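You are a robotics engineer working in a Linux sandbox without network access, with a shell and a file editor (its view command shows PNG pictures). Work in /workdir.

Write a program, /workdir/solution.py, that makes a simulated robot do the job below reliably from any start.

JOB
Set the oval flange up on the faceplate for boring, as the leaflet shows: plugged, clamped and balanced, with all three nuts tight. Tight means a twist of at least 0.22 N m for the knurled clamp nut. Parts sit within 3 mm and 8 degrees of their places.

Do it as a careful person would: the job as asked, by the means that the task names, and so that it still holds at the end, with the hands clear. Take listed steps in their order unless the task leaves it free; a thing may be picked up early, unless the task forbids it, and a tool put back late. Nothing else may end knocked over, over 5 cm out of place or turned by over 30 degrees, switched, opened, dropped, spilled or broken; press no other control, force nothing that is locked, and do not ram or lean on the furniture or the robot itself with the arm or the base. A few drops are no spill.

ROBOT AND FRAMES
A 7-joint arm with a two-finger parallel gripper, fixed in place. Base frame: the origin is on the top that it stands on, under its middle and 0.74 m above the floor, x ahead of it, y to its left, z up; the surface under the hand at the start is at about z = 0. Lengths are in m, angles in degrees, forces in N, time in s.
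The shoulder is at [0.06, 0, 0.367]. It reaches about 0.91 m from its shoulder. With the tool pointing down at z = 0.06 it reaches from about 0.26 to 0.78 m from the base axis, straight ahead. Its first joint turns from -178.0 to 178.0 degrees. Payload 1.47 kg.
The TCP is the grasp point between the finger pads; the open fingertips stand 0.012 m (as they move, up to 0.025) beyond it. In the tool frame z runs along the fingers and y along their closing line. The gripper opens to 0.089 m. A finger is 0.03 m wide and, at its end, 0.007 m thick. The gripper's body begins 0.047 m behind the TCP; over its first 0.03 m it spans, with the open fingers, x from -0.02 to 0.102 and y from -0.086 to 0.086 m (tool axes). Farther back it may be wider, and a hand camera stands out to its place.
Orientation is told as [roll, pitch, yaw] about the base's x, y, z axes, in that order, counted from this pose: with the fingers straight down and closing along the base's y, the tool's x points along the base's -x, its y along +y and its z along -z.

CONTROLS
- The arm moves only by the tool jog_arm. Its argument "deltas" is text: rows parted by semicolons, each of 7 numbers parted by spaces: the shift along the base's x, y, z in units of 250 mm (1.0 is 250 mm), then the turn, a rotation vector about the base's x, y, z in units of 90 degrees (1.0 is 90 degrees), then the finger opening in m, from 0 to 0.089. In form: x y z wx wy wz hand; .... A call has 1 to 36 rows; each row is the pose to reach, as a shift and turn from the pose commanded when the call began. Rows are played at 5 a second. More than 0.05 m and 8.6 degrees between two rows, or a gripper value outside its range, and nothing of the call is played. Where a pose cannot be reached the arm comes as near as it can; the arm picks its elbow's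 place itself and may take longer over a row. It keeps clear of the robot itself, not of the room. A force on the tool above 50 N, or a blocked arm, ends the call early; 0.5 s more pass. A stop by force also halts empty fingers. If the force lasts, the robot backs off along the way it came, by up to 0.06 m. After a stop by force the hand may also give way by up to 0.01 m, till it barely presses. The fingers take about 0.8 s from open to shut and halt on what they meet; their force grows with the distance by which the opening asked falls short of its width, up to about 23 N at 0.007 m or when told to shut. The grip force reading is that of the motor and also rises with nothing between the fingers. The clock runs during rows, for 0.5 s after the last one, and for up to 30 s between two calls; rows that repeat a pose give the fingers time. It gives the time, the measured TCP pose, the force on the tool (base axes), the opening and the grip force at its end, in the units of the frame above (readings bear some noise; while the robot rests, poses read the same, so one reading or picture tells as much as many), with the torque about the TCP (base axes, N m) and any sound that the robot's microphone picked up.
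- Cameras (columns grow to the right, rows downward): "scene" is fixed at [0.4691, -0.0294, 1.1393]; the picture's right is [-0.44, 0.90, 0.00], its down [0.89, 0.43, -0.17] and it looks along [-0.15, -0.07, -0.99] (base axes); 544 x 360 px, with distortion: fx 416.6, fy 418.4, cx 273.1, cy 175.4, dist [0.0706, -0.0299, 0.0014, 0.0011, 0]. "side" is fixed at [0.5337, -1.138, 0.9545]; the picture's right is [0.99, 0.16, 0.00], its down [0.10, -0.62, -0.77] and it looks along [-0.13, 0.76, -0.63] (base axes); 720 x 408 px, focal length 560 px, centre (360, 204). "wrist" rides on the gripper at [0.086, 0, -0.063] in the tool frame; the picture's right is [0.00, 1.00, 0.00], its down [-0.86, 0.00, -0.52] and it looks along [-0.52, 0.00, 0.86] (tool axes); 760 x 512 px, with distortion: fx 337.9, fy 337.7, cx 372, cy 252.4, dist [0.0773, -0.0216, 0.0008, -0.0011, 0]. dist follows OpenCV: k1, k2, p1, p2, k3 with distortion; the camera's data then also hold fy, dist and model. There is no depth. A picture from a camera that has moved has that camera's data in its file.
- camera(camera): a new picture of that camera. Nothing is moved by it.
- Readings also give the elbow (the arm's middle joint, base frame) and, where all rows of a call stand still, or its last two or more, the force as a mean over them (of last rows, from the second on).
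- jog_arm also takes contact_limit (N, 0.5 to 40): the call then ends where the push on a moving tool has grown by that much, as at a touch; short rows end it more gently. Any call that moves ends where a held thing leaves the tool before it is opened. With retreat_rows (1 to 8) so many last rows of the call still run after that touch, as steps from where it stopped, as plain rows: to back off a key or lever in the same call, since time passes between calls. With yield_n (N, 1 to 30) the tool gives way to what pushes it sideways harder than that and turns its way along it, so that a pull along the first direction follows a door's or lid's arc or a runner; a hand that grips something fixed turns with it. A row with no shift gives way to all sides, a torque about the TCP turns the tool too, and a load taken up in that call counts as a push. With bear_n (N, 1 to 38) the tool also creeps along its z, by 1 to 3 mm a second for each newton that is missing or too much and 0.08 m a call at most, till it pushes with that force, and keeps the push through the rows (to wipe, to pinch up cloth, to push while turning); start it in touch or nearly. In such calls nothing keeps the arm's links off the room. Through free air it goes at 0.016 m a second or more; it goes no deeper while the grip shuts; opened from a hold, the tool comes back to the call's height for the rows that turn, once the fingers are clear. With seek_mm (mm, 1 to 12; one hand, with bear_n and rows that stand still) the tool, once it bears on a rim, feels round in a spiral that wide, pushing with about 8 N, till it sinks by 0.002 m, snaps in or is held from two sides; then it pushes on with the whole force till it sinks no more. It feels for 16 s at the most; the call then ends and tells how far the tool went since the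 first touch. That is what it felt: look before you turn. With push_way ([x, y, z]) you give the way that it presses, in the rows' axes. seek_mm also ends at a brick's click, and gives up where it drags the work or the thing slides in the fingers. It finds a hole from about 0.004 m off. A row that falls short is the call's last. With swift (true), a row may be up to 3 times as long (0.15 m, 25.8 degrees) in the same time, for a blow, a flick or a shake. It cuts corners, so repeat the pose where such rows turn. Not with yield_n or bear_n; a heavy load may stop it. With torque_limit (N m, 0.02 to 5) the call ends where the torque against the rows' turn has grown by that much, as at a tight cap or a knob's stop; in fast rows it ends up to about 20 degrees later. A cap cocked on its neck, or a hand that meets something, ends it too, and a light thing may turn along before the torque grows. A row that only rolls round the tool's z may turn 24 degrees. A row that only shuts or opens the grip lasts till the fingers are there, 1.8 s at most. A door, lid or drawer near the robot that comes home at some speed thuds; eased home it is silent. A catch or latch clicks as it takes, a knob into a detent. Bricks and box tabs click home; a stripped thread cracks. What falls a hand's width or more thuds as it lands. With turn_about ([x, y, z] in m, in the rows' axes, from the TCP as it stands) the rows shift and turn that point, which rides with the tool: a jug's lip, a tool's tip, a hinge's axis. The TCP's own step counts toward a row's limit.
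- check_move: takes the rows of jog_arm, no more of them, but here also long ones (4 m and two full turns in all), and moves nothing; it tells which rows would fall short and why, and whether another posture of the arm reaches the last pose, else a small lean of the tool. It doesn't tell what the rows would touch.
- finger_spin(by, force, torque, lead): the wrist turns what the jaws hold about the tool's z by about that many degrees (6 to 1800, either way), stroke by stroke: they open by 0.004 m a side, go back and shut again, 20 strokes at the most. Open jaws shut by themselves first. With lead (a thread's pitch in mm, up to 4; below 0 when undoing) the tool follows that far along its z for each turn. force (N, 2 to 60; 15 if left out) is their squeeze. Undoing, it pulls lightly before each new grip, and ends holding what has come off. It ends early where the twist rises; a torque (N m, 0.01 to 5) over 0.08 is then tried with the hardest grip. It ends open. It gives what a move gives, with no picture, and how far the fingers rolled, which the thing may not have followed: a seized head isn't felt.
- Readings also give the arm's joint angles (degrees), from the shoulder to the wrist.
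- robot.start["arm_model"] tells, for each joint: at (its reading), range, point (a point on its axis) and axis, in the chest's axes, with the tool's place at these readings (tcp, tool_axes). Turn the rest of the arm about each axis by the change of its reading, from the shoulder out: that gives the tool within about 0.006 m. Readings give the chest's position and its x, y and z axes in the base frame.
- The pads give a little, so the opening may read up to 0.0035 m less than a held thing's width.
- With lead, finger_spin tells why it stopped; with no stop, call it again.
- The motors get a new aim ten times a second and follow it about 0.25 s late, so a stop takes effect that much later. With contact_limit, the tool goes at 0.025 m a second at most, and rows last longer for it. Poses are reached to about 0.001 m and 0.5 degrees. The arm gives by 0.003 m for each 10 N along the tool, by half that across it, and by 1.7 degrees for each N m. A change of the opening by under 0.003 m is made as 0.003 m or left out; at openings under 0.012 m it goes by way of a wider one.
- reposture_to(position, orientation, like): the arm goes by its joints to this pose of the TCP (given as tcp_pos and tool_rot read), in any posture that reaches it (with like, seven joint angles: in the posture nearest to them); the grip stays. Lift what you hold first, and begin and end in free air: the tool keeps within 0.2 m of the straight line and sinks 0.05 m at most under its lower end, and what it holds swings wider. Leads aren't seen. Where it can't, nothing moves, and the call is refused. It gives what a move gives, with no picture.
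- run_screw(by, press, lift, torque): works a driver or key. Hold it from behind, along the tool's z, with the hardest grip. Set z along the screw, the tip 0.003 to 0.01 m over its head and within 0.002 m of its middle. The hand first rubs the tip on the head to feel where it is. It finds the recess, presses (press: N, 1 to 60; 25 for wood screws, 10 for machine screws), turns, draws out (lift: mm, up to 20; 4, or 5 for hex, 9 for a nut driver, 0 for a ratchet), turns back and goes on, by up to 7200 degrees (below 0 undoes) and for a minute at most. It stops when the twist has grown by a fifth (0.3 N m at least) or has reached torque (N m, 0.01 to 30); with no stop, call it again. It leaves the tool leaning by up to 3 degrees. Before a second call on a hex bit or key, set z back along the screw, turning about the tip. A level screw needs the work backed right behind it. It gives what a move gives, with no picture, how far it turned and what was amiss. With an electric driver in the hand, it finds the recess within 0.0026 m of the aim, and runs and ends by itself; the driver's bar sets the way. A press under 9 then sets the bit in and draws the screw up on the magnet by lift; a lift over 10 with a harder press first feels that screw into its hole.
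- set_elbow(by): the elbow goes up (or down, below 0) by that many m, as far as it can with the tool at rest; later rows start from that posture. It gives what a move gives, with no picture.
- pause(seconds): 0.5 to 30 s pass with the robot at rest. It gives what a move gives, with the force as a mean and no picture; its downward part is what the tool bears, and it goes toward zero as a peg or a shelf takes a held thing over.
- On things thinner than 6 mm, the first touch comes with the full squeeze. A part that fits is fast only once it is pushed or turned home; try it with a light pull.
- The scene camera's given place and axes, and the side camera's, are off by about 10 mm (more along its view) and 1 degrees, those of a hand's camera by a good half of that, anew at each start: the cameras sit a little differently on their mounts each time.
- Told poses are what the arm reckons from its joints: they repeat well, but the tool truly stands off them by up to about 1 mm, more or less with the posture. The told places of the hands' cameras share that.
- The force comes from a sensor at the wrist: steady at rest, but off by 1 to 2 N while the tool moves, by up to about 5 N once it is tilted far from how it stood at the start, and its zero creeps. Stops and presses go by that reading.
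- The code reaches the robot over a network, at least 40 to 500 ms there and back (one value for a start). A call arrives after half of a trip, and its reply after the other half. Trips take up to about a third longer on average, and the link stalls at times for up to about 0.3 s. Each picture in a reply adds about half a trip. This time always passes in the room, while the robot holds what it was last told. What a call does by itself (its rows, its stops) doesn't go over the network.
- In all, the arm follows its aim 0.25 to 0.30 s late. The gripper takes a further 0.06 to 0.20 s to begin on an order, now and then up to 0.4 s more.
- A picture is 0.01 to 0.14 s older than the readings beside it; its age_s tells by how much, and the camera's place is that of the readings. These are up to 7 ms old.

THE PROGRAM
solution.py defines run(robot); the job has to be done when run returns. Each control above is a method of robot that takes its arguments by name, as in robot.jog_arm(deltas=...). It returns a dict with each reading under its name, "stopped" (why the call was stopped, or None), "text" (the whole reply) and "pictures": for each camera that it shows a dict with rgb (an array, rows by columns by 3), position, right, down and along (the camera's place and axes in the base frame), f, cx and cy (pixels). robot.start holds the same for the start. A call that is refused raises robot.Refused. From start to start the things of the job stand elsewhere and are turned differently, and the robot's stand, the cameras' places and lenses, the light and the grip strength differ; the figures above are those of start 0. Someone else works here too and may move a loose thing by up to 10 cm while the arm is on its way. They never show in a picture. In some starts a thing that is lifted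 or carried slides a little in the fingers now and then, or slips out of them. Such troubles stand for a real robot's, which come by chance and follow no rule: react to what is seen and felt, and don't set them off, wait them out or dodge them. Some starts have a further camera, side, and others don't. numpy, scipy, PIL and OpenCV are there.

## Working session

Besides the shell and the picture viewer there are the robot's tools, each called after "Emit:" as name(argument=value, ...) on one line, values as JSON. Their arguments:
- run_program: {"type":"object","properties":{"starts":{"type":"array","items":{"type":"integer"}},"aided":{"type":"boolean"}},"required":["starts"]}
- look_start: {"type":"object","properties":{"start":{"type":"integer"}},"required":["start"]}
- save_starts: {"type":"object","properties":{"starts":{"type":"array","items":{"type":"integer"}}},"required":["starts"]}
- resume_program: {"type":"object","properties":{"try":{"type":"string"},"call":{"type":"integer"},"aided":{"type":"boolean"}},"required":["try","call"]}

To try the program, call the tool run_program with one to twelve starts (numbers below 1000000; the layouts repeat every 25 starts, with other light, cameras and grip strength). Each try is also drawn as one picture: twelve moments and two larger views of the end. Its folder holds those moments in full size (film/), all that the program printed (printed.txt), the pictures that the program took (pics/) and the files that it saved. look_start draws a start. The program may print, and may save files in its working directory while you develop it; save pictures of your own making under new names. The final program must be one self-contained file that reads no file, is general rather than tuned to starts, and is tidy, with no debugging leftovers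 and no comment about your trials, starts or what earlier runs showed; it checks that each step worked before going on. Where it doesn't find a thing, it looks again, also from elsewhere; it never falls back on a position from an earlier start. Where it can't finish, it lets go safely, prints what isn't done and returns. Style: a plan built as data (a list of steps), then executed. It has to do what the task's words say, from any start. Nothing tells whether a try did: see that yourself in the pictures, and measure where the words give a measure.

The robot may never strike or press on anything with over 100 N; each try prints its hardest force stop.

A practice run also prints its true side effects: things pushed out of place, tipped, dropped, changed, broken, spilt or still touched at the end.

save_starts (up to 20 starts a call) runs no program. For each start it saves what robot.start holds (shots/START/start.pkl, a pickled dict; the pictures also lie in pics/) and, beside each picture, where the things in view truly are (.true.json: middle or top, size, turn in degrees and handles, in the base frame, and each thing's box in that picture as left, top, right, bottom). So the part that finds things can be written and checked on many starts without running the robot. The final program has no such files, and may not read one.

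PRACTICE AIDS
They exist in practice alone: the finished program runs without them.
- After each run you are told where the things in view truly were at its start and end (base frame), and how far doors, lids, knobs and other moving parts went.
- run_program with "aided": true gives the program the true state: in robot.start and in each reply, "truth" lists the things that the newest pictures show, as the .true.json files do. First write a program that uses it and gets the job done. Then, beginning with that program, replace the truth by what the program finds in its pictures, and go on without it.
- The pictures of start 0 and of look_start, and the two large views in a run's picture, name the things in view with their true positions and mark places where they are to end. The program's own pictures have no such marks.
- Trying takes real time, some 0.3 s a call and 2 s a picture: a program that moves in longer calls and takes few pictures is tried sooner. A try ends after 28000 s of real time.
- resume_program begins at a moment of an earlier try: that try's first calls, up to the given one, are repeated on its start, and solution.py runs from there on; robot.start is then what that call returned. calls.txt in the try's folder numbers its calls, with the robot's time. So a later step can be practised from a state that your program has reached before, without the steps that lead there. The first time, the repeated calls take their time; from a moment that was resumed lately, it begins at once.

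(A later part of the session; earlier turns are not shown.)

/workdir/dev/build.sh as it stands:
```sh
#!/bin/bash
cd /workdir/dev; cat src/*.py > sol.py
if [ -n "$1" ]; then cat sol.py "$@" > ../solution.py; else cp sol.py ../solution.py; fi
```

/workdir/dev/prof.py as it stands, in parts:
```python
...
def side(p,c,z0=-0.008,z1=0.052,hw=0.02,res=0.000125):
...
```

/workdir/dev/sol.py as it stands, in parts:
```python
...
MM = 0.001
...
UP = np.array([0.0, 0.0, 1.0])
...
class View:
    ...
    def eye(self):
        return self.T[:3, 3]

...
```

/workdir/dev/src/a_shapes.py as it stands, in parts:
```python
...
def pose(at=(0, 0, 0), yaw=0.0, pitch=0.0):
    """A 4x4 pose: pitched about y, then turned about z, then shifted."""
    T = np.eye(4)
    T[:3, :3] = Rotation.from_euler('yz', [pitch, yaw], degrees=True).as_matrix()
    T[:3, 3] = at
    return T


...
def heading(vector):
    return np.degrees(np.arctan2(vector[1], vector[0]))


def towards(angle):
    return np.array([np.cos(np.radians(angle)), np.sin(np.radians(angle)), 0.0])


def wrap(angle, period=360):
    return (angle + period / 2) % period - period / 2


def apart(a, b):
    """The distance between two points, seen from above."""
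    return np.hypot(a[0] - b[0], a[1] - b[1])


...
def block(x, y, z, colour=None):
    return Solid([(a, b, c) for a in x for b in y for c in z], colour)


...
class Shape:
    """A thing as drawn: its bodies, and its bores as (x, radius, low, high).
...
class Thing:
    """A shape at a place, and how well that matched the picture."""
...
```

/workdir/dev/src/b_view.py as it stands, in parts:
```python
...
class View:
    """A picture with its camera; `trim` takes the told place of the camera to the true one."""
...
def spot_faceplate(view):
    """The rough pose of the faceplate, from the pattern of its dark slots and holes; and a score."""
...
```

View /workdir/pics/m2.png

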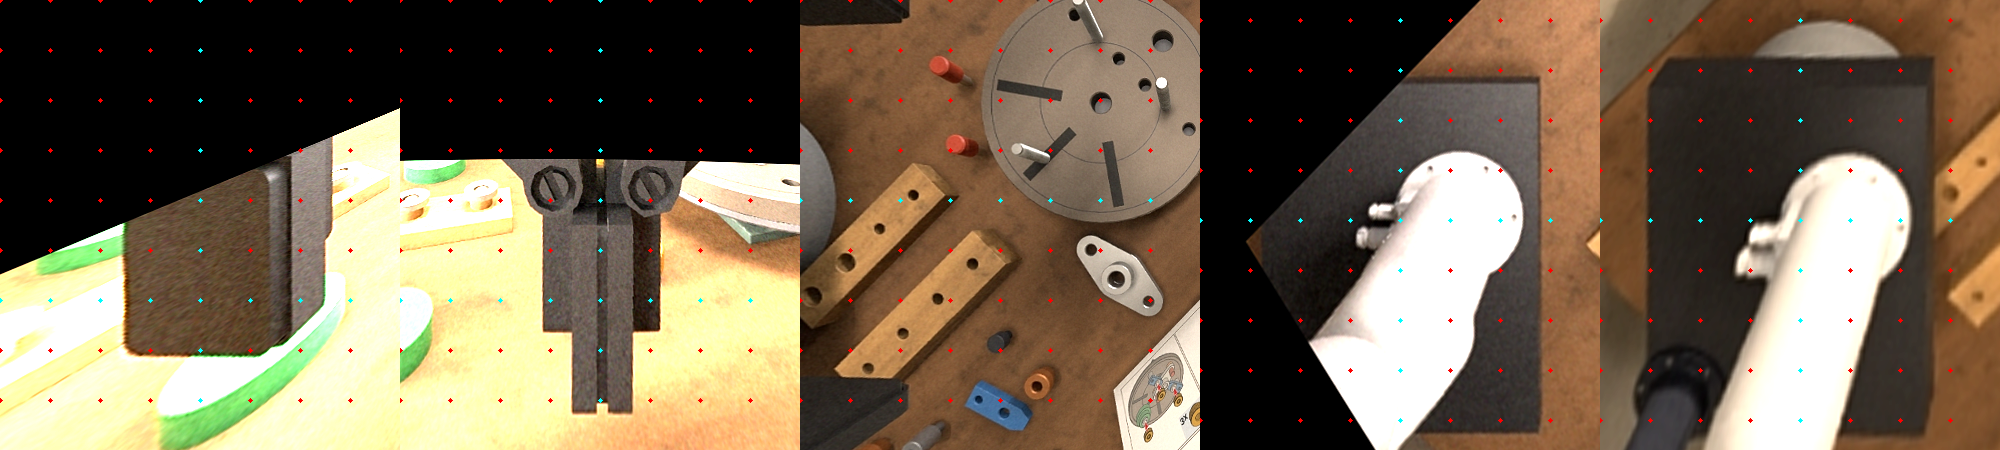

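```bash
cd /workdir
cat > dev/src/d_arm.py <<'EOF'
# ---------------------------------------------------------------- the arm

class Trouble(Exception):
    """A step did not go as it should; it may be tried again."""


class Arm:
    """Moves the tool and takes pictures; keeps track of the commanded pose and opening."""

    def __init__(self, robot):
        self.robot = robot
        self.reading = robot.start
        self.opening = min(robot.start['grip_width'], WIDEST)
        self.trim = np.eye(4)
        self.mounts = []
        self.aim = None
        self.take_bearings()

    def take_bearings(self):
        """Takes the commanded pose from the readings, with the yaw wound as the wrist is."""
        at, joints = np.array(self.reading['tcp_pos']), self.reading['joint angles']
        across = Rotation.from_euler('xyz', self.reading['tool_rot'], degrees=True).as_matrix()
        near = self.aim.yaw if self.aim else 180 + azimuth(at) - joints[6] - joints[4] * np.cos(np.radians(joints[5]))
        yaw = near + wrap(heading(across[:, 1]) - 90 - near)
        self.aim = Aim(at, yaw, np.degrees(np.arctan2(-across[2, 0], across[2, 2])))

    @property
    def width(self):
        return self.reading['grip_width']

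    @property
    def at(self):
        return np.array(self.reading['tcp_pos'])

    def rows(self, aims, opening):
        start = self.aim.T
        return ';'.join(' '.join('%.5f' % value for value in (
            *(aim.at - self.aim.at) / 0.25,
            *Rotation.from_matrix(aim.T[:3, :3] @ start[:3, :3].T).as_rotvec(degrees=True) / 90, opening))
            for aim in aims)

    def jog(self, aims, opening=None, **options):
        """Plays one call of rows; tells whether it ran to its end."""
        self.opening = self.opening if opening is None else float(np.clip(opening, 0, WIDEST))
        self.reading = self.robot.jog_arm(deltas=self.rows(aims, self.opening), **options)
        if not self.reading['stopped']:
            self.aim = aims[-1]
            return True
        line = spaced([self.aim] + aims, 0.2 * MM, 0.5) or aims
        tool = Rotation.from_euler('xyz', self.reading['tool_rot'], degrees=True).as_matrix() @ FLIP[:3, :3]
        self.aim = min(line, key=lambda aim: np.linalg.norm(aim.at - self.at)
                       + 0.05 * np.linalg.norm(aim.T[:3, :3] - tool))
        return False

    def follow(self, waypoints, opening=None, step=0.045, **options):
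        """Goes through the waypoints; tells whether nothing stopped the arm."""
        aims = spaced([self.aim] + list(waypoints), step, 8.0) or [self.aim]
        while aims:
            count = 1
            while count < min(len(aims), 36) and aims[count].turn_from(self.aim) < 130:
                count += 1
            if not self.jog(aims[:count], opening, **options):
                return False
            aims = aims[count:]
        return True

    def grip(self, opening):
        self.jog([self.aim] * 2, opening)

    def falls_short(self, waypoints):
        """Whether the robot says that it cannot follow these waypoints."""
        aims = spaced([self.aim] + list(waypoints), 0.12, 40) or [self.aim]
        return 'would fall short' in self.robot.check_move(deltas=self.rows(aims[:36], self.opening))['text']

    def look(self):
        picture = self.robot.camera(camera='wrist')['pictures']['wrist']
        view = View(picture, self.trim)
        view.screens = [Thing(finger_shape(self.width), self.aim.T)]
        return view


EOF
cat > dev/src/c_hand.py <<'EOF'
# ---------------------------------------------------------------- the hand and its room

SHOULDER = np.array([0.06, 0.0, 0.367])
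FLIP = np.diag([-1.0, 1.0, -1.0, 1.0])
CAMERA_AT = np.array([0.086, 0.0, -0.063])
WIDEST = 0.089


def azimuth(point):
    return heading(point - SHOULDER)


@dataclass(frozen=True)
class Aim:
    """A pose of the tool with its closing line level; a positive pitch raises the camera's side."""
    at: np.ndarray
    yaw: float
    pitch: float = 0.0

    @cached_property
    def T(self):
        return pose(self.at, self.yaw, self.pitch) @ FLIP

    def shifted(self, shift):
        return Aim(self.at + shift, self.yaw, self.pitch)

    def backed(self, distance):
        return self.shifted(-distance * self.T[:3, 2])

    def turn_from(self, other):
        return np.hypot(self.yaw - other.yaw, self.pitch - other.pitch)

    @property
    def twist(self):
        """The yaw against the way from the shoulder, 0 to 360; the wrist's end stops are at both ends."""
        return (self.yaw - azimuth(self.at)) % 360

    def wound(self):
        """The same pose, with the yaw counted as the wrist has to turn."""
        return Aim(self.at, azimuth(self.at) + self.twist, self.pitch)


def spaced(waypoints, step, turn):
    """Poses along the waypoints after the first, at most so far and so many degrees apart."""
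    aims = []
    for a, b in zip(waypoints, waypoints[1:]):
        count = int(np.ceil(max(np.linalg.norm(b.at - a.at) / step, b.turn_from(a) / turn) - 1e-6))
        aims += [Aim(a.at + (b.at - a.at) * s, a.yaw + (b.yaw - a.yaw) * s, a.pitch + (b.pitch - a.pitch) * s)
                 for s in np.linspace(0, 1, count + 1)[1:]]
    return aims


def tip_reach(opening):
    """How far the fingertips stand beyond the TCP; they swing on links of 55 mm."""
    return np.sqrt(0.055 ** 2 - (opening / 2 - 0.009) ** 2) - 0.030


def hand_boxes(opening):
    """The hand as boxes in the tool frame, by their two corners; the fingers' boxes come first."""
    inner, tip = opening / 2 / MM, tip_reach(opening) / MM
    boxes = []
    for half_width, thickness, low, high in ((15, 7, tip - 17, tip), (15, 12.5, tip - 42, tip - 17),
                                             (17, 24, tip - 62, tip - 41)):
        boxes += [((-half_width, inner, low), (half_width, inner + thickness, high)),
                  ((-half_width, -inner - thickness, low), (half_width, -inner, high))]
    span = max(inner + 42, 62)
    boxes += [((-20, -span, -100), (20, span, -47)), ((20, -28, -115), (108, 28, -47)),
              ((-45, -55, -300), (45, 55, -77))]
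    return np.array(boxes) * MM


def finger_shape(opening):
    """The fingers, a little swollen, as they screen the hand camera."""
    boxes = hand_boxes(opening)[:6] / MM + np.array([[-1, -0.5, 0], [1, 0.5, 1]])
    return Shape('fingers', [block(*box.T) for box in boxes])


def gaze(target, distance, yaw, pitch):
    """The pose from which the hand camera has the target in view above the fingers, at that distance."""
    axes = Aim(np.zeros(3), yaw, pitch).T[:3, :3]
    return Aim(target - axes @ (CAMERA_AT + distance * np.array([-0.42, 0, 0.907])), yaw, pitch).wound()


EOF
cat > dev/exp_survey.py <<'EOF'
def run(robot):
    arm=Arm(robot)
    score,plate=max((spot_faceplate(View(p)) for p in robot.start['pictures'].values()),key=lambda s:s[0])
    az=azimuth(plate[:3,3]); print(score,plate[:3,3],az)
    def travel(goal):
        a=arm.aim; n=int(abs(azimuth(goal.at)-azimuth(a.at))/15)+1; way=[]
        for s in np.linspace(0,1,n+1)[1:]:
            r=apart(a.at,SHOULDER)*(1-s)+s*apart(goal.at,SHOULDER); at=SHOULDER+r*towards(azimuth(a.at)*(1-s)+s*azimuth(goal.at)); at[2]=a.at[2]*(1-s)+s*goal.at[2]
            way.append(Aim(at,a.yaw*(1-s)+s*goal.yaw,a.pitch*(1-s)+s*goal.pitch))
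        ok=arm.follow(way,0.0); print(ok,np.round(goal.at,3),np.round((arm.at-goal.at)*1000,1),arm.reading['joint angles'])
    arm.follow([Aim(np.r_[arm.aim.at[:2],0.35],arm.aim.yaw)])
    for d,r,pitch in ((75,0.36,5),(42,0.5,25),(5,0.54,25),(-32,0.54,25),(-35,0.36,0),(22,0.36,0)):
        travel(Aim(SHOULDER*[1,1,0]+r*towards(az+d)+UP*0.34,az+d+180,pitch)); arm.look()
    travel(Aim(np.r_[plate[:2,3],0.3],az+180))
    for tw,dist,pitch in ((180,0.27,22),(60,0.25,0),(180,0.2,-8),(300,0.25,0)):
        travel(gaze(plate[:3,3],dist,az+tw,pitch)); arm.look()
EOF
dev/build.sh exp_survey.py
```

```text
(no output)
```

Emit:
run_program(starts=[25,26,27,28,29,30,31,32,33,34,35,36])

```text
start 25: the program ran to its end; ended at 39 s after 22 calls; force stops 0; side effects: none; picture: runs/007_start25/film.png
truly, at the start (base frame, m): oval flange middle [0.416, 0.078, 0.014], turned -138.0 degrees; locating bush middle [0.159, 0.264, 0.011], turned -63.0 degrees; rest button middle [0.342, -0.206, 0.011], turned 26.0 degrees; red locating plug middle [0.27, -0.052, 0.021], turned -75.0 degrees; heel post middle [0.222, 0.242, 0.021], turned -21.0 degrees; blue strap clamp middle [0.289, 0.219, 0.005], turned 118.0 degrees; locating bush middle [0.336, 0.187, 0.011], turned 144.0 degrees; rest button middle [0.294, 0.144, 0.011], turned 160.0 degrees; red locating plug middle [0.254, -0.125, 0.021], turned 146.0 degrees; heel post middle [0.346, 0.274, 0.021], turned 38.0 degrees; blue strap clamp middle [0.256, 0.371, 0.005], turned 121.0 degrees; large balance weight middle [0.688, -0.21, 0.007], turned -70.0 degrees; small balance weight middle [0.545, -0.341, 0.007], turned 9.0 degrees; thick clamp washer middle [0.585, -0.246, 0.023], turned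 -46.0 degrees; thick clamp washer middle [0.619, -0.28, 0.023], turned -46.0 degrees; thick clamp washer middle [0.652, -0.315, 0.023], turned -46.0 degrees
truly, at the end (base frame, m): oval flange middle [0.416, 0.078, 0.014], turned -138.0 degrees; locating bush middle [0.159, 0.264, 0.011], turned -63.0 degrees; rest button middle [0.342, -0.206, 0.011], turned 26.0 degrees; red locating plug middle [0.27, -0.052, 0.021], turned -75.0 degrees; heel post middle [0.222, 0.242, 0.021], turned -21.0 degrees; blue strap clamp middle [0.289, 0.219, 0.005], turned 118.0 degrees; locating bush middle [0.336, 0.187, 0.011], turned 144.0 degrees; rest button middle [0.294, 0.144, 0.011], turned 160.0 degrees; red locating plug middle [0.254, -0.125, 0.021], turned 146.0 degrees; heel post middle [0.346, 0.274, 0.021], turned 38.0 degrees; blue strap clamp middle [0.256, 0.371, 0.005], turned 121.0 degrees; large balance weight middle [0.688, -0.21, 0.007], turned -70.0 degrees; small balance weight middle [0.545, -0.341, 0.007], turned 9.0 degrees; thick clamp washer middle [0.585, -0.246, 0.023], turned -46.0 degrees; thick clamp washer middle [0.619, -0.28, 0.023], turned -46.0 degrees; thick clamp washer middle [0.652, -0.315, 0.023], turned -46.0 degrees
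0.9092138409614563 [ 0.4   -0.09   0.045] -14.826479970358038
True [0.239 0.312 0.34 ] [-0.2 -0.  -0.6] [26.1, -30.1, 29.8, 140.4, 17.1, 62.2, -14.5]
True [0.505 0.228 0.34 ] [ 0.8 -0.5  0.3] [5.7, -10.3, 21.0, 134.4, 7.5, 30.6, -5.5]
True [ 0.592 -0.092  0.34 ] [ 0.7 -0.2  0.4] [-13.2, -2.2, 3.3, 126.6, 0.6, 30.5, -0.5]
True [ 0.429 -0.394  0.34 ] [ 0.  -0.7 -0.2] [-30.9, -2.2, -15.9, 126.6, -0.5, 30.6, 0.0]
True [ 0.292 -0.275  0.34 ] [-0.5 -0.1  0.1] [-35.7, -22.6, -12.6, 136.6, -5.3, 65.3, 4.7]
True [0.417 0.045 0.34 ] [ 0.4 -1.5  0.4] [-5.8, -22.1, 11.3, 136.1, 4.7, 65.8, -4.1]
True [ 0.4  -0.09  0.3 ] [1.3 0.3 0.3] [-16.5, -20.8, 1.6, 142.2, 0.9, 58.7, -0.9]
True [ 0.359 -0.079  0.224] [ 0.6 -0.4  0.2] [-15.6, -37.6, 1.3, 176.3, 1.7, 19.3, -1.3]
True [ 0.387 -0.103  0.209] [-0.4 -0.2  0.5] [-53.1, -16.2, 36.5, 152.0, 14.1, 42.1, 106.5]
True [ 0.414 -0.094  0.163] [ 0.8 -0.5 -0. ] [-41.5, 3.6, 26.6, 142.5, -2.5, 42.3, 2.0]
True [ 0.395 -0.072  0.209] [-0.1 -0.7  0.3] [-31.2, -14.0, 19.5, 152.4, 7.0, 41.0, -122.5]

start 26: the program ran to its end; ended at 41 s after 23 calls; force stops 0; side effects: none; picture: runs/007_start26/film.png
truly, at the start (base frame, m): oval flange middle [0.417, -0.04, 0.014], turned 43.0 degrees; locating bush middle [0.483, 0.315, 0.011], turned 124.0 degrees; rest button middle [0.576, 0.034, 0.011], turned 25.0 degrees; red locating plug middle [0.517, -0.001, 0.021], turned 103.0 degrees; heel post middle [0.518, 0.055, 0.021], turned 36.0 degrees; blue strap clamp middle [0.396, 0.19, 0.005], turned -172.0 degrees; locating bush middle [0.266, -0.073, 0.011], turned 101.0 degrees; rest button middle [0.597, -0.214, 0.011], turned 118.0 degrees; red locating plug middle [0.352, -0.207, 0.021], turned -41.0 degrees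; heel post middle [0.465, 0.181, 0.021], turned -152.0 degrees; blue strap clamp middle [0.278, 0.29, 0.005], turned -168.0 degrees; large balance weight middle [0.694, -0.156, 0.007], turned -54.0 degrees; small balance weight middle [0.475, -0.455, 0.007], turned -104.0 degrees; thick clamp washer middle [0.645, -0.296, 0.023], turned -35.0 degrees; thick clamp washer middle [0.685, -0.323, 0.023], turned -35.0 degrees; thick clamp washer middle [0.724, -0.351, 0.023], turned -35.0 degrees
truly, at the end (base frame, m): oval flange middle [0.417, -0.04, 0.014], turned 43.0 degrees; locating bush middle [0.483, 0.315, 0.011], turned 124.0 degrees; rest button middle [0.576, 0.034, 0.011], turned 25.0 degrees; red locating plug middle [0.517, -0.001, 0.021], turned 103.0 degrees; heel post middle [0.518, 0.055, 0.021], turned 36.0 degrees; blue strap clamp middle [0.396, 0.19, 0.005], turned -172.0 degrees; locating bush middle [0.266, -0.073, 0.011], turned 101.0 degrees; rest button middle [0.597, -0.214, 0.011], turned 118.0 degrees; red locating plug middle [0.352, -0.207, 0.021], turned -41.0 degrees; heel post middle [0.465, 0.181, 0.021], turned -152.0 degrees; blue strap clamp middle [0.278, 0.29, 0.005], turned -168.0 degrees; large balance weight middle [0.694, -0.156, 0.007], turned -54.0 degrees; small balance weight middle [0.475, -0.455, 0.007], turned -104.0 degrees; thick clamp washer middle [0.645, -0.296, 0.023], turned -35.0 degrees; thick clamp washer middle [0.685, -0.323, 0.023], turned -35.0 degrees; thick clamp washer middle [0.724, -0.351, 0.023], turned -35.0 degrees
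0.9028052687644958 [ 0.5125 -0.125   0.045 ] -15.442446600071246
True [0.242 0.31  0.34 ] [-0.3 -0.1 -0.1] [21.2, -31.4, 33.4, 140.2, 19.6, 63.2, -16.6]
True [0.507 0.224 0.34 ] [ 0.2 -0.3  0.1] [0.0, -10.9, 26.0, 134.6, 9.2, 30.5, -6.6]
True [ 0.591 -0.098  0.34 ] [-0.3 -0.2 -0.7] [-18.6, -2.3, 8.1, 127.0, 0.7, 30.2, -0.4]
True [ 0.425 -0.398  0.34 ] [-0.2 -0.1  0. ] [-35.9, -2.2, -11.6, 126.6, -0.5, 30.8, 0.3]
True [ 0.289 -0.278  0.34 ] [-0.9  0.3  0.3] [-41.8, -22.5, -7.9, 136.7, -3.1, 65.2, 2.8]
True [0.418 0.041 0.34 ] [-0.2  0.5  0.1] [-11.1, -22.6, 15.8, 136.2, 6.6, 65.9, -5.7]
True [ 0.513 -0.125  0.3  ] [-0.2 -0.2  0.4] [-22.1, 1.6, 6.7, 119.6, -0.2, 58.9, 0.1]
True [ 0.471 -0.114  0.224] [0.2 0.2 0.3] [-20.8, -8.6, 6.0, 154.3, 3.6, 12.6, -2.8]
True [ 0.499 -0.138  0.209] [-0.5 -0.1 -0.3] [-36.8, 8.3, 19.5, 128.5, -3.9, 43.9, 120.9]
True [ 0.526 -0.129  0.163] [ 0.5 -0.3  0.3] [-44.9, 25.1, 31.4, 115.8, -16.1, 51.8, 11.4]
True [ 0.508 -0.107  0.209] [-0.2  0.2 -0.3] [-71.8, 15.6, 59.7, 127.9, -18.7, 45.9, -104.2]

start 27: the program ran to its end; ended at 39 s after 22 calls; force stops 0; side effects: none; picture: runs/007_start27/film.png
truly, at the start (base frame, m): oval flange middle [0.496, -0.004, 0.014], turned -56.0 degrees; locating bush middle [0.16, 0.012, 0.019], turned -35.0 degrees; rest button middle [0.478, 0.277, 0.011], turned 26.0 degrees; red locating plug middle [0.353, 0.097, 0.021], turned 57.0 degrees; heel post middle [0.248, -0.18, 0.021], turned -64.0 degrees; blue strap clamp middle [0.416, 0.211, 0.005], turned -22.0 degrees; locating bush middle [0.329, -0.212, 0.011], turned 133.0 degrees; rest button middle [0.322, -0.3, 0.011], turned 52.0 degrees; red locating plug middle [0.423, 0.129, 0.021], turned 134.0 degrees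; heel post middle [0.264, 0.283, 0.021], turned 1.0 degrees; blue strap clamp middle [0.391, 0.313, 0.005], turned 172.0 degrees; large balance weight middle [0.494, -0.434, 0.007], turned 151.0 degrees; small balance weight middle [0.709, -0.255, 0.007], turned 166.0 degrees; thick clamp washer middle [0.552, -0.378, 0.023], turned -37.0 degrees; thick clamp washer middle [0.59, -0.407, 0.023], turned -37.0 degrees; thick clamp washer middle [0.629, -0.437, 0.023], turned -37.0 degrees
truly, at the end (base frame, m): oval flange middle [0.496, -0.004, 0.014], turned -56.0 degrees; locating bush middle [0.16, 0.012, 0.019], turned -35.0 degrees; rest button middle [0.478, 0.277, 0.011], turned 26.0 degrees; red locating plug middle [0.353, 0.097, 0.021], turned 57.0 degrees; heel post middle [0.248, -0.18, 0.021], turned -64.0 degrees; blue strap clamp middle [0.416, 0.211, 0.005], turned -22.0 degrees; locating bush middle [0.329, -0.212, 0.011], turned 133.0 degrees; rest button middle [0.322, -0.3, 0.011], turned 52.0 degrees; red locating plug middle [0.423, 0.129, 0.021], turned 134.0 degrees; heel post middle [0.264, 0.283, 0.021], turned 1.0 degrees; blue strap clamp middle [0.391, 0.313, 0.005], turned 172.0 degrees; large balance weight middle [0.494, -0.434, 0.007], turned 151.0 degrees; small balance weight middle [0.709, -0.255, 0.007], turned 166.0 degrees; thick clamp washer middle [0.552, -0.378, 0.023], turned -37.0 degrees; thick clamp washer middle [0.59, -0.407, 0.023], turned -37.0 degrees; thick clamp washer middle [0.629, -0.437, 0.023], turned -37.0 degrees
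0.9067302346229553 [ 0.4775 -0.1575  0.045 ] -20.668758083066564
True [0.27  0.292 0.34 ] [ 0.2 -0.6  0.1] [23.1, -29.4, 27.2, 140.5, 15.5, 61.9, -13.1]
True [0.526 0.182 0.34 ] [ 0.3 -0.3  0. ] [3.3, -10.2, 17.7, 134.5, 6.3, 30.5, -4.7]
True [ 0.58  -0.146  0.34 ] [-0.5  0.  -0.5] [-15.5, -2.4, -0.3, 127.1, 0.4, 30.2, -0.6]
True [ 0.387 -0.429  0.34 ] [-0.8 -0.1 -0.2] [-33.3, -2.5, -19.4, 127.1, -0.9, 30.2, 0.2]
True [ 0.263 -0.297  0.34 ] [ 0.4  0.4 -0.3] [-38.3, -22.9, -15.5, 136.6, -6.4, 65.4, 5.5]
True [0.42  0.008 0.34 ] [-0.1 -0.8  0.1] [-8.4, -22.1, 8.5, 136.3, 3.7, 65.5, -3.4]
True [ 0.478 -0.158  0.3  ] [-0.   0.  -0.1] [-19.2, -2.7, -1.6, 124.6, 0.0, 58.0, -0.1]
True [ 0.438 -0.142  0.224] [ 1.1 -0.7  1.1] [-18.9, -13.1, -2.0, 158.8, -0.5, 12.3, 0.2]
True [ 0.463 -0.17   0.209] [ 0.8 -0.6 -0.3] [-36.0, 4.3, 13.2, 133.3, -1.4, 42.7, 119.0]
True [ 0.491 -0.163  0.163] [ 0.8  0.4 -0.1] [-44.5, 19.8, 24.8, 121.6, -11.0, 49.0, 7.8]
True [ 0.474 -0.139  0.209] [ 0.7  0.5 -0. ] [-60.6, 5.3, 42.3, 133.5, -5.1, 42.6, -114.2]

start 28: the program ran to its end; ended at 46 s after 23 calls; force stops 0; side effects: none; picture: runs/007_start28/film.png
truly, at the start (base frame, m): oval flange middle [0.457, 0.092, 0.014], turned 71.0 degrees; locating bush middle [0.392, -0.194, 0.011], turned -121.0 degrees; rest button middle [0.372, 0.174, 0.011], turned 147.0 degrees; red locating plug middle [0.37, -0.093, 0.021], turned -23.0 degrees; heel post middle [0.32, 0.258, 0.021], turned -36.0 degrees; blue strap clamp middle [0.499, 0.255, 0.005], turned -116.0 degrees; locating bush middle [0.413, 0.235, 0.011], turned 153.0 degrees; rest button middle [0.479, -0.331, 0.011], turned 15.0 degrees; red locating plug middle [0.264, 0.284, 0.021], turned 118.0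 degrees; heel post middle [0.426, -0.003, 0.021], turned 129.0 degrees; blue strap clamp middle [0.34, 0.345, 0.005], turned 74.0 degrees; large balance weight middle [0.753, -0.242, 0.007], turned 42.0 degrees; small balance weight middle [0.821, -0.309, 0.007], turned 90.0 degrees; thick clamp washer middle [0.603, -0.282, 0.023], turned -71.0 degrees; thick clamp washer middle [0.618, -0.328, 0.023], turned -71.0 degrees; thick clamp washer middle [0.633, -0.373, 0.023], turned -71.0 degrees
truly, at the end (base frame, m): oval flange middle [0.457, 0.092, 0.014], turned 71.0 degrees; locating bush middle [0.392, -0.194, 0.011], turned -121.0 degrees; rest button middle [0.372, 0.174, 0.011], turned 147.0 degrees; red locating plug middle [0.37, -0.093, 0.021], turned -23.0 degrees; heel post middle [0.32, 0.258, 0.021], turned -36.0 degrees; blue strap clamp middle [0.499, 0.255, 0.005], turned -116.0 degrees; locating bush middle [0.413, 0.235, 0.011], turned 153.0 degrees; rest button middle [0.479, -0.331, 0.011], turned 15.0 degrees; red locating plug middle [0.264, 0.284, 0.021], turned 118.0 degrees; heel post middle [0.426, -0.003, 0.021], turned 129.0 degrees; blue strap clamp middle [0.34, 0.345, 0.005], turned 74.0 degrees; large balance weight middle [0.753, -0.242, 0.007], turned 42.0 degrees; small balance weight middle [0.821, -0.309, 0.007], turned 90.0 degrees; thick clamp washer middle [0.603, -0.282, 0.023], turned -71.0 degrees; thick clamp washer middle [0.618, -0.328, 0.023], turned -71.0 degrees; thick clamp washer middle [0.633, -0.373, 0.023], turned -71.0 degrees
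0.8757417798042297 [ 0.51  -0.12   0.045] -14.931417178139263
True [0.24  0.312 0.34 ] [-0.5 -0.4 -0.6] [6.1, -38.5, 45.5, 139.2, 29.7, 67.6, -25.2]
True [0.505 0.228 0.34 ] [ 0.7 -0.   0.6] [-22.0, -14.3, 47.8, 133.9, 20.5, 32.2, -15.0]
True [ 0.592 -0.093  0.34 ] [-0.1  0.4  0.4] [-44.3, -2.8, 34.3, 126.8, 2.8, 30.6, -1.9]
True [ 0.429 -0.394  0.34 ] [-0.5  0.2 -0.2] [-59.4, -2.4, 12.3, 127.0, 1.3, 30.3, -1.1]
True [ 0.292 -0.275  0.34 ] [-0.5  0.9 -0.4] [-58.8, -22.2, 7.9, 136.5, 3.3, 65.5, -2.8]
True [0.417 0.044 0.34 ] [ 0.   1.7 -0.1] [-29.7, -26.2, 32.4, 135.9, 14.9, 67.3, -12.9]
True [ 0.51 -0.12  0.3 ] [ 0.3 -0.4  0. ] [-42.3, 1.2, 27.4, 120.3, -0.4, 58.9, 0.4]
True [ 0.469 -0.109  0.224] [0.6 0.4 0.3] [-37.2, -10.0, 24.8, 154.9, 15.0, 12.6, -11.2]
True [ 0.497 -0.133  0.209] [0.  0.7 0.4] [-61.8, 10.1, 45.5, 129.3, -10.5, 43.9, 125.8]
True [ 0.524 -0.124  0.163] [-0.   0.3 -0.4] [-66.1, 35.3, 56.2, 115.4, -34.3, 57.6, 24.1]
True [ 0.505 -0.102  0.209] [-0.2 -0.6 -0. ] [-89.9, 44.7, 85.0, 125.6, -52.3, 62.3, -81.0]

start 29: the program ran to its end; ended at 44 s after 23 calls; force stops 0; side effects: none; picture: runs/007_start29/film.png
truly, at the start (base frame, m): oval flange middle [0.482, 0.021, 0.014], turned 142.0 degrees; locating bush middle [0.385, 0.35, 0.011], turned 112.0 degrees; rest button middle [0.373, 0.281, 0.011], turned -100.0 degrees; red locating plug middle [0.339, 0.124, 0.021], turned -137.0 degrees; heel post middle [0.276, -0.002, 0.021], turned 19.0 degrees; blue strap clamp middle [0.016, 0.288, 0.005], turned -158.0 degrees; locating bush middle [0.312, 0.198, 0.011], turned 10.0 degrees; rest button middle [0.432, -0.274, 0.011], turned -4.0 degrees; red locating plug middle [0.422, 0.126, 0.021], turned 80.0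 degrees; heel post middle [0.357, 0.231, 0.021], turned -135.0 degrees; blue strap clamp middle [0.373, 0.075, 0.005], turned 58.0 degrees; large balance weight middle [0.687, -0.184, 0.007], turned 67.0 degrees; small balance weight middle [0.387, -0.435, 0.007], turned 172.0 degrees; thick clamp washer middle [0.535, -0.22, 0.023], turned -18.0 degrees; thick clamp washer middle [0.58, -0.235, 0.023], turned -18.0 degrees; thick clamp washer middle [0.626, -0.25, 0.023], turned -18.0 degrees
truly, at the end (base frame, m): oval flange middle [0.482, 0.021, 0.014], turned 142.0 degrees; locating bush middle [0.385, 0.35, 0.011], turned 112.0 degrees; rest button middle [0.373, 0.281, 0.011], turned -100.0 degrees; red locating plug middle [0.339, 0.124, 0.021], turned -137.0 degrees; heel post middle [0.276, -0.002, 0.021], turned 19.0 degrees; blue strap clamp middle [0.016, 0.288, 0.005], turned -158.0 degrees; locating bush middle [0.312, 0.198, 0.011], turned 10.0 degrees; rest button middle [0.432, -0.274, 0.011], turned -4.0 degrees; red locating plug middle [0.422, 0.126, 0.021], turned 80.0 degrees; heel post middle [0.357, 0.231, 0.021], turned -135.0 degrees; blue strap clamp middle [0.373, 0.075, 0.005], turned 58.0 degrees; large balance weight middle [0.687, -0.184, 0.007], turned 67.0 degrees; small balance weight middle [0.387, -0.435, 0.007], turned 172.0 degrees; thick clamp washer middle [0.535, -0.22, 0.023], turned -18.0 degrees; thick clamp washer middle [0.58, -0.235, 0.023], turned -18.0 degrees; thick clamp washer middle [0.626, -0.25, 0.023], turned -18.0 degrees
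0.9185585975646973 [ 0.41  -0.09   0.045] -14.420773127513296
True [0.237 0.314 0.34 ] [ 0.1 -0.2 -0.3] [-54.9, -106.7, 43.2, 131.8, 75.6, 133.4, -64.2]
True [0.503 0.231 0.34 ] [ 0.  -0.2  0.5] [-80.7, -96.5, 58.4, 127.8, 96.5, 103.9, -50.2]
True [ 0.593 -0.088  0.34 ] [ 0.3 -0.3 -0.5] [-119.1, -88.5, 64.0, 120.0, 94.7, 95.5, -48.2]
True [ 0.432 -0.391  0.34 ] [-0.1 -0.8  0.5] [-153.7, -82.2, 66.9, 119.7, 90.6, 89.9, -48.5]
True [ 0.294 -0.273  0.34 ] [ 0.2 -0.1  0.2] [-146.5, -80.8, 56.6, 129.7, 60.5, 108.5, -54.6]
True [0.417 0.047 0.34 ] [ 0.5 -1.1  0.3] [-99.5, -93.8, 51.6, 128.1, 66.9, 121.9, -60.5]
True [ 0.41 -0.09  0.3 ] [0.3 0.9 1. ] [-115.5, -93.0, 58.3, 132.9, 69.3, 114.9, -57.9]
True [ 0.369 -0.079  0.224] [ 0.3  0.1 -0. ] [-56.8, -49.2, 54.7, 169.1, 66.7, 38.5, -44.3]
True [ 0.397 -0.104  0.209] [-0.2 -0.3 -0.3] [-98.5, -57.0, 77.2, 145.2, 60.2, 69.9, 72.5]
True [ 0.424 -0.094  0.163] [0.7 0.2 0.6] [-113.4, -32.2, 98.7, 137.9, 40.5, 53.9, -30.5]
True [ 0.405 -0.072  0.209] [ 0.3 -0.6 -0.3] [-65.5, -18.4, 54.8, 149.5, 21.9, 43.7, -134.0]

start 30: the program ran to its end; ended at 50 s after 23 calls; force stops 0; side effects: none; picture: runs/007_start30/film.png
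truly, at the start (base frame, m): oval flange middle [0.32, -0.119, 0.014], turned -101.0 degrees; locating bush middle [0.099, -0.172, 0.011], turned 25.0 degrees; rest button middle [0.096, -0.309, 0.011], turned 96.0 degrees; red locating plug middle [0.531, 0.007, 0.021], turned 37.0 degrees; heel post middle [0.243, -0.142, 0.021], turned -12.0 degrees; blue strap clamp middle [0.377, 0.034, 0.005], turned -81.0 degrees; locating bush middle [0.513, 0.059, 0.011], turned -70.0 degrees; rest button middle [0.498, -0.036, 0.011], turned 175.0 degrees; red locating plug middle [0.338, -0.221, 0.021], turned 152.0 degrees; heel post middle [0.075, -0.355, 0.021], turned -155.0 degrees; blue strap clamp middle [0.381, 0.177, 0.005], turned -147.0 degrees; large balance weight middle [0.254, -0.681, 0.007], turned 71.0 degrees; small balance weight middle [0.339, -0.406, 0.007], turned -160.0 degrees; thick clamp washer middle [0.164, -0.509, 0.023], turned -83.0 degrees; thick clamp washer middle [0.17, -0.557, 0.023], turned -83.0 degrees; thick clamp washer middle [0.176, -0.604, 0.023], turned -83.0 degrees
truly, at the end (base frame, m): oval flange middle [0.32, -0.119, 0.014], turned -101.0 degrees; locating bush middle [0.099, -0.172, 0.011], turned 25.0 degrees; rest button middle [0.096, -0.309, 0.011], turned 96.0 degrees; red locating plug middle [0.531, 0.007, 0.021], turned 37.0 degrees; heel post middle [0.243, -0.142, 0.021], turned -12.0 degrees; blue strap clamp middle [0.377, 0.034, 0.005], turned -81.0 degrees; locating bush middle [0.513, 0.059, 0.011], turned -70.0 degrees; red locating plug middle [0.338, -0.221, 0.021], turned 152.0 degrees; heel post middle [0.075, -0.355, 0.021], turned -155.0 degrees; blue strap clamp middle [0.381, 0.177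, 0.005], turned -147.0 degrees; large balance weight middle [0.254, -0.681, 0.007], turned 71.0 degrees; small balance weight middle [0.339, -0.406, 0.007], turned -160.0 degrees; thick clamp washer middle [0.164, -0.509, 0.023], turned -83.0 degrees; thick clamp washer middle [0.17, -0.557, 0.023], turned -83.0 degrees; thick clamp washer middle [0.176, -0.604, 0.023], turned -83.0 degrees; knurled clamp nut middle [0.494, -0.605, 0.009], turned -146.0 degrees
0.8399434685707092 [ 0.2225 -0.2975  0.045 ] -61.35581710101808
True [0.41  0.085 0.34 ] [-0.   0.3  0.2] [-7.5, -27.1, 18.8, 140.3, 9.8, 61.1, -8.2]
True [ 0.532 -0.166  0.34 ] [0.2 0.5 0.4] [-25.3, -9.9, 5.9, 134.8, 1.9, 30.0, -1.3]
True [ 0.359 -0.45   0.34 ] [-0.6  1.4 -0.1] [-42.9, -2.6, -13.4, 127.0, -0.5, 30.6, 0.2]
True [ 0.028 -0.539  0.34 ] [0.5 0.2 0.1] [-60.0, -2.8, -33.1, 126.8, -2.9, 30.5, 2.1]
True [ 0.02  -0.358  0.34 ] [0.9 0.2 0. ] [-68.5, -24.4, -24.6, 136.3, -10.6, 66.1, 9.4]
True [ 0.338 -0.228  0.34 ] [-0.7 -0.6  0.5] [-37.7, -21.7, -1.5, 136.1, -0.8, 65.7, 0.5]
True [ 0.223 -0.298  0.3  ] [0.2 0.3 0.6] [-50.8, -24.4, -9.8, 144.8, -4.7, 59.2, 3.8]
True [ 0.202 -0.26   0.224] [-0.2  0.1  0.1] [-57.0, -42.7, -8.4, 178.6, -12.6, 22.2, 7.9]
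True [ 0.204 -0.297  0.209] [-0.1 -0.3  0.1] [-81.9, -16.4, 18.3, 154.6, 7.9, 41.4, 111.0]
True [ 0.229 -0.31   0.163] [-0.2  0.3 -0.1] [-67.6, 1.1, 6.3, 145.1, -0.4, 42.0, 0.4]
True [ 0.232 -0.281  0.209] [ 0.2 -0.4  0.2] [-56.3, -15.9, -2.2, 154.9, -1.0, 40.8, -116.5]

start 31: the program ran to its end; ended at 37 s after 22 calls; force stops 0; side effects: none; picture: runs/007_start31/film.png
truly, at the start (base frame, m): oval flange middle [0.381, 0.142, 0.014], turned -45.0 degrees; locating bush middle [0.177, -0.139, 0.011], turned -107.0 degrees; rest button middle [0.336, 0.034, 0.011], turned 165.0 degrees; red locating plug middle [0.296, 0.23, 0.021], turned 72.0 degrees; heel post middle [0.288, 0.006, 0.021], turned 30.0 degrees; blue strap clamp middle [0.265, 0.292, 0.005], turned -116.0 degrees; locating bush middle [0.254, -0.07, 0.011], turned 29.0 degrees; rest button middle [0.238, 0.194, 0.011], turned -129.0 degrees; red locating plug middle [0.272, 0.134, 0.021], turned -146.0 degrees; heel post middle [0.525, -0.132, 0.021], turned -125.0 degrees; blue strap clamp middle [0.405, 0.281, 0.005], turned 78.0 degrees; large balance weight middle [0.798, -0.132, 0.007], turned -82.0 degrees; small balance weight middle [0.68, -0.217, 0.007], turned 138.0 degrees; thick clamp washer middle [0.57, -0.224, 0.023], turned -44.0 degrees; thick clamp washer middle [0.605, -0.257, 0.023], turned -44.0 degrees; thick clamp washer middle [0.639, -0.291, 0.023], turned -44.0 degrees
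truly, at the end (base frame, m): oval flange middle [0.381, 0.142, 0.014], turned -45.0 degrees; locating bush middle [0.177, -0.139, 0.011], turned -107.0 degrees; rest button middle [0.336, 0.034, 0.011], turned 165.0 degrees; red locating plug middle [0.296, 0.23, 0.021], turned 72.0 degrees; heel post middle [0.288, 0.006, 0.021], turned 30.0 degrees; blue strap clamp middle [0.265, 0.292, 0.005], turned -116.0 degrees; locating bush middle [0.254, -0.07, 0.011], turned 29.0 degrees; rest button middle [0.238, 0.194, 0.011], turned -129.0 degrees; red locating plug middle [0.272, 0.134, 0.021], turned -146.0 degrees; heel post middle [0.525, -0.132, 0.021], turned -125.0 degrees; blue strap clamp middle [0.405, 0.281, 0.005], turned 78.0 degrees; large balance weight middle [0.798, -0.132, 0.007], turned -82.0 degrees; small balance weight middle [0.68, -0.217, 0.007], turned 138.0 degrees; thick clamp washer middle [0.57, -0.224, 0.023], turned -44.0 degrees; thick clamp washer middle [0.605, -0.257, 0.023], turned -44.0 degrees; thick clamp washer middle [0.639, -0.291, 0.023], turned -44.0 degrees
0.890647292137146 [ 0.3875 -0.085   0.045 ] -14.549632770124832
True [0.238 0.313 0.34 ] [-0.1 -0.6 -0.2] [74.1, -26.4, -12.0, 140.7, -6.7, 60.5, 5.9]
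True [0.504 0.23  0.34 ] [ 0.6 -0.2  0.3] [56.6, -11.1, -28.7, 134.6, -10.4, 30.4, 7.5]
True [ 0.593 -0.09   0.34 ] [-0.4 -0.4  0.2] [39.6, -3.5, -48.8, 126.8, -4.7, 30.7, 3.3]
True [ 0.431 -0.392  0.34 ] [-0.2  0.1 -0.4] [21.5, -5.9, -67.2, 126.7, -10.5, 30.9, 7.5]
True [ 0.294 -0.274  0.34 ] [ 0.  -0.4 -0.1] [4.4, -33.1, -45.8, 135.4, -24.7, 70.5, 21.7]
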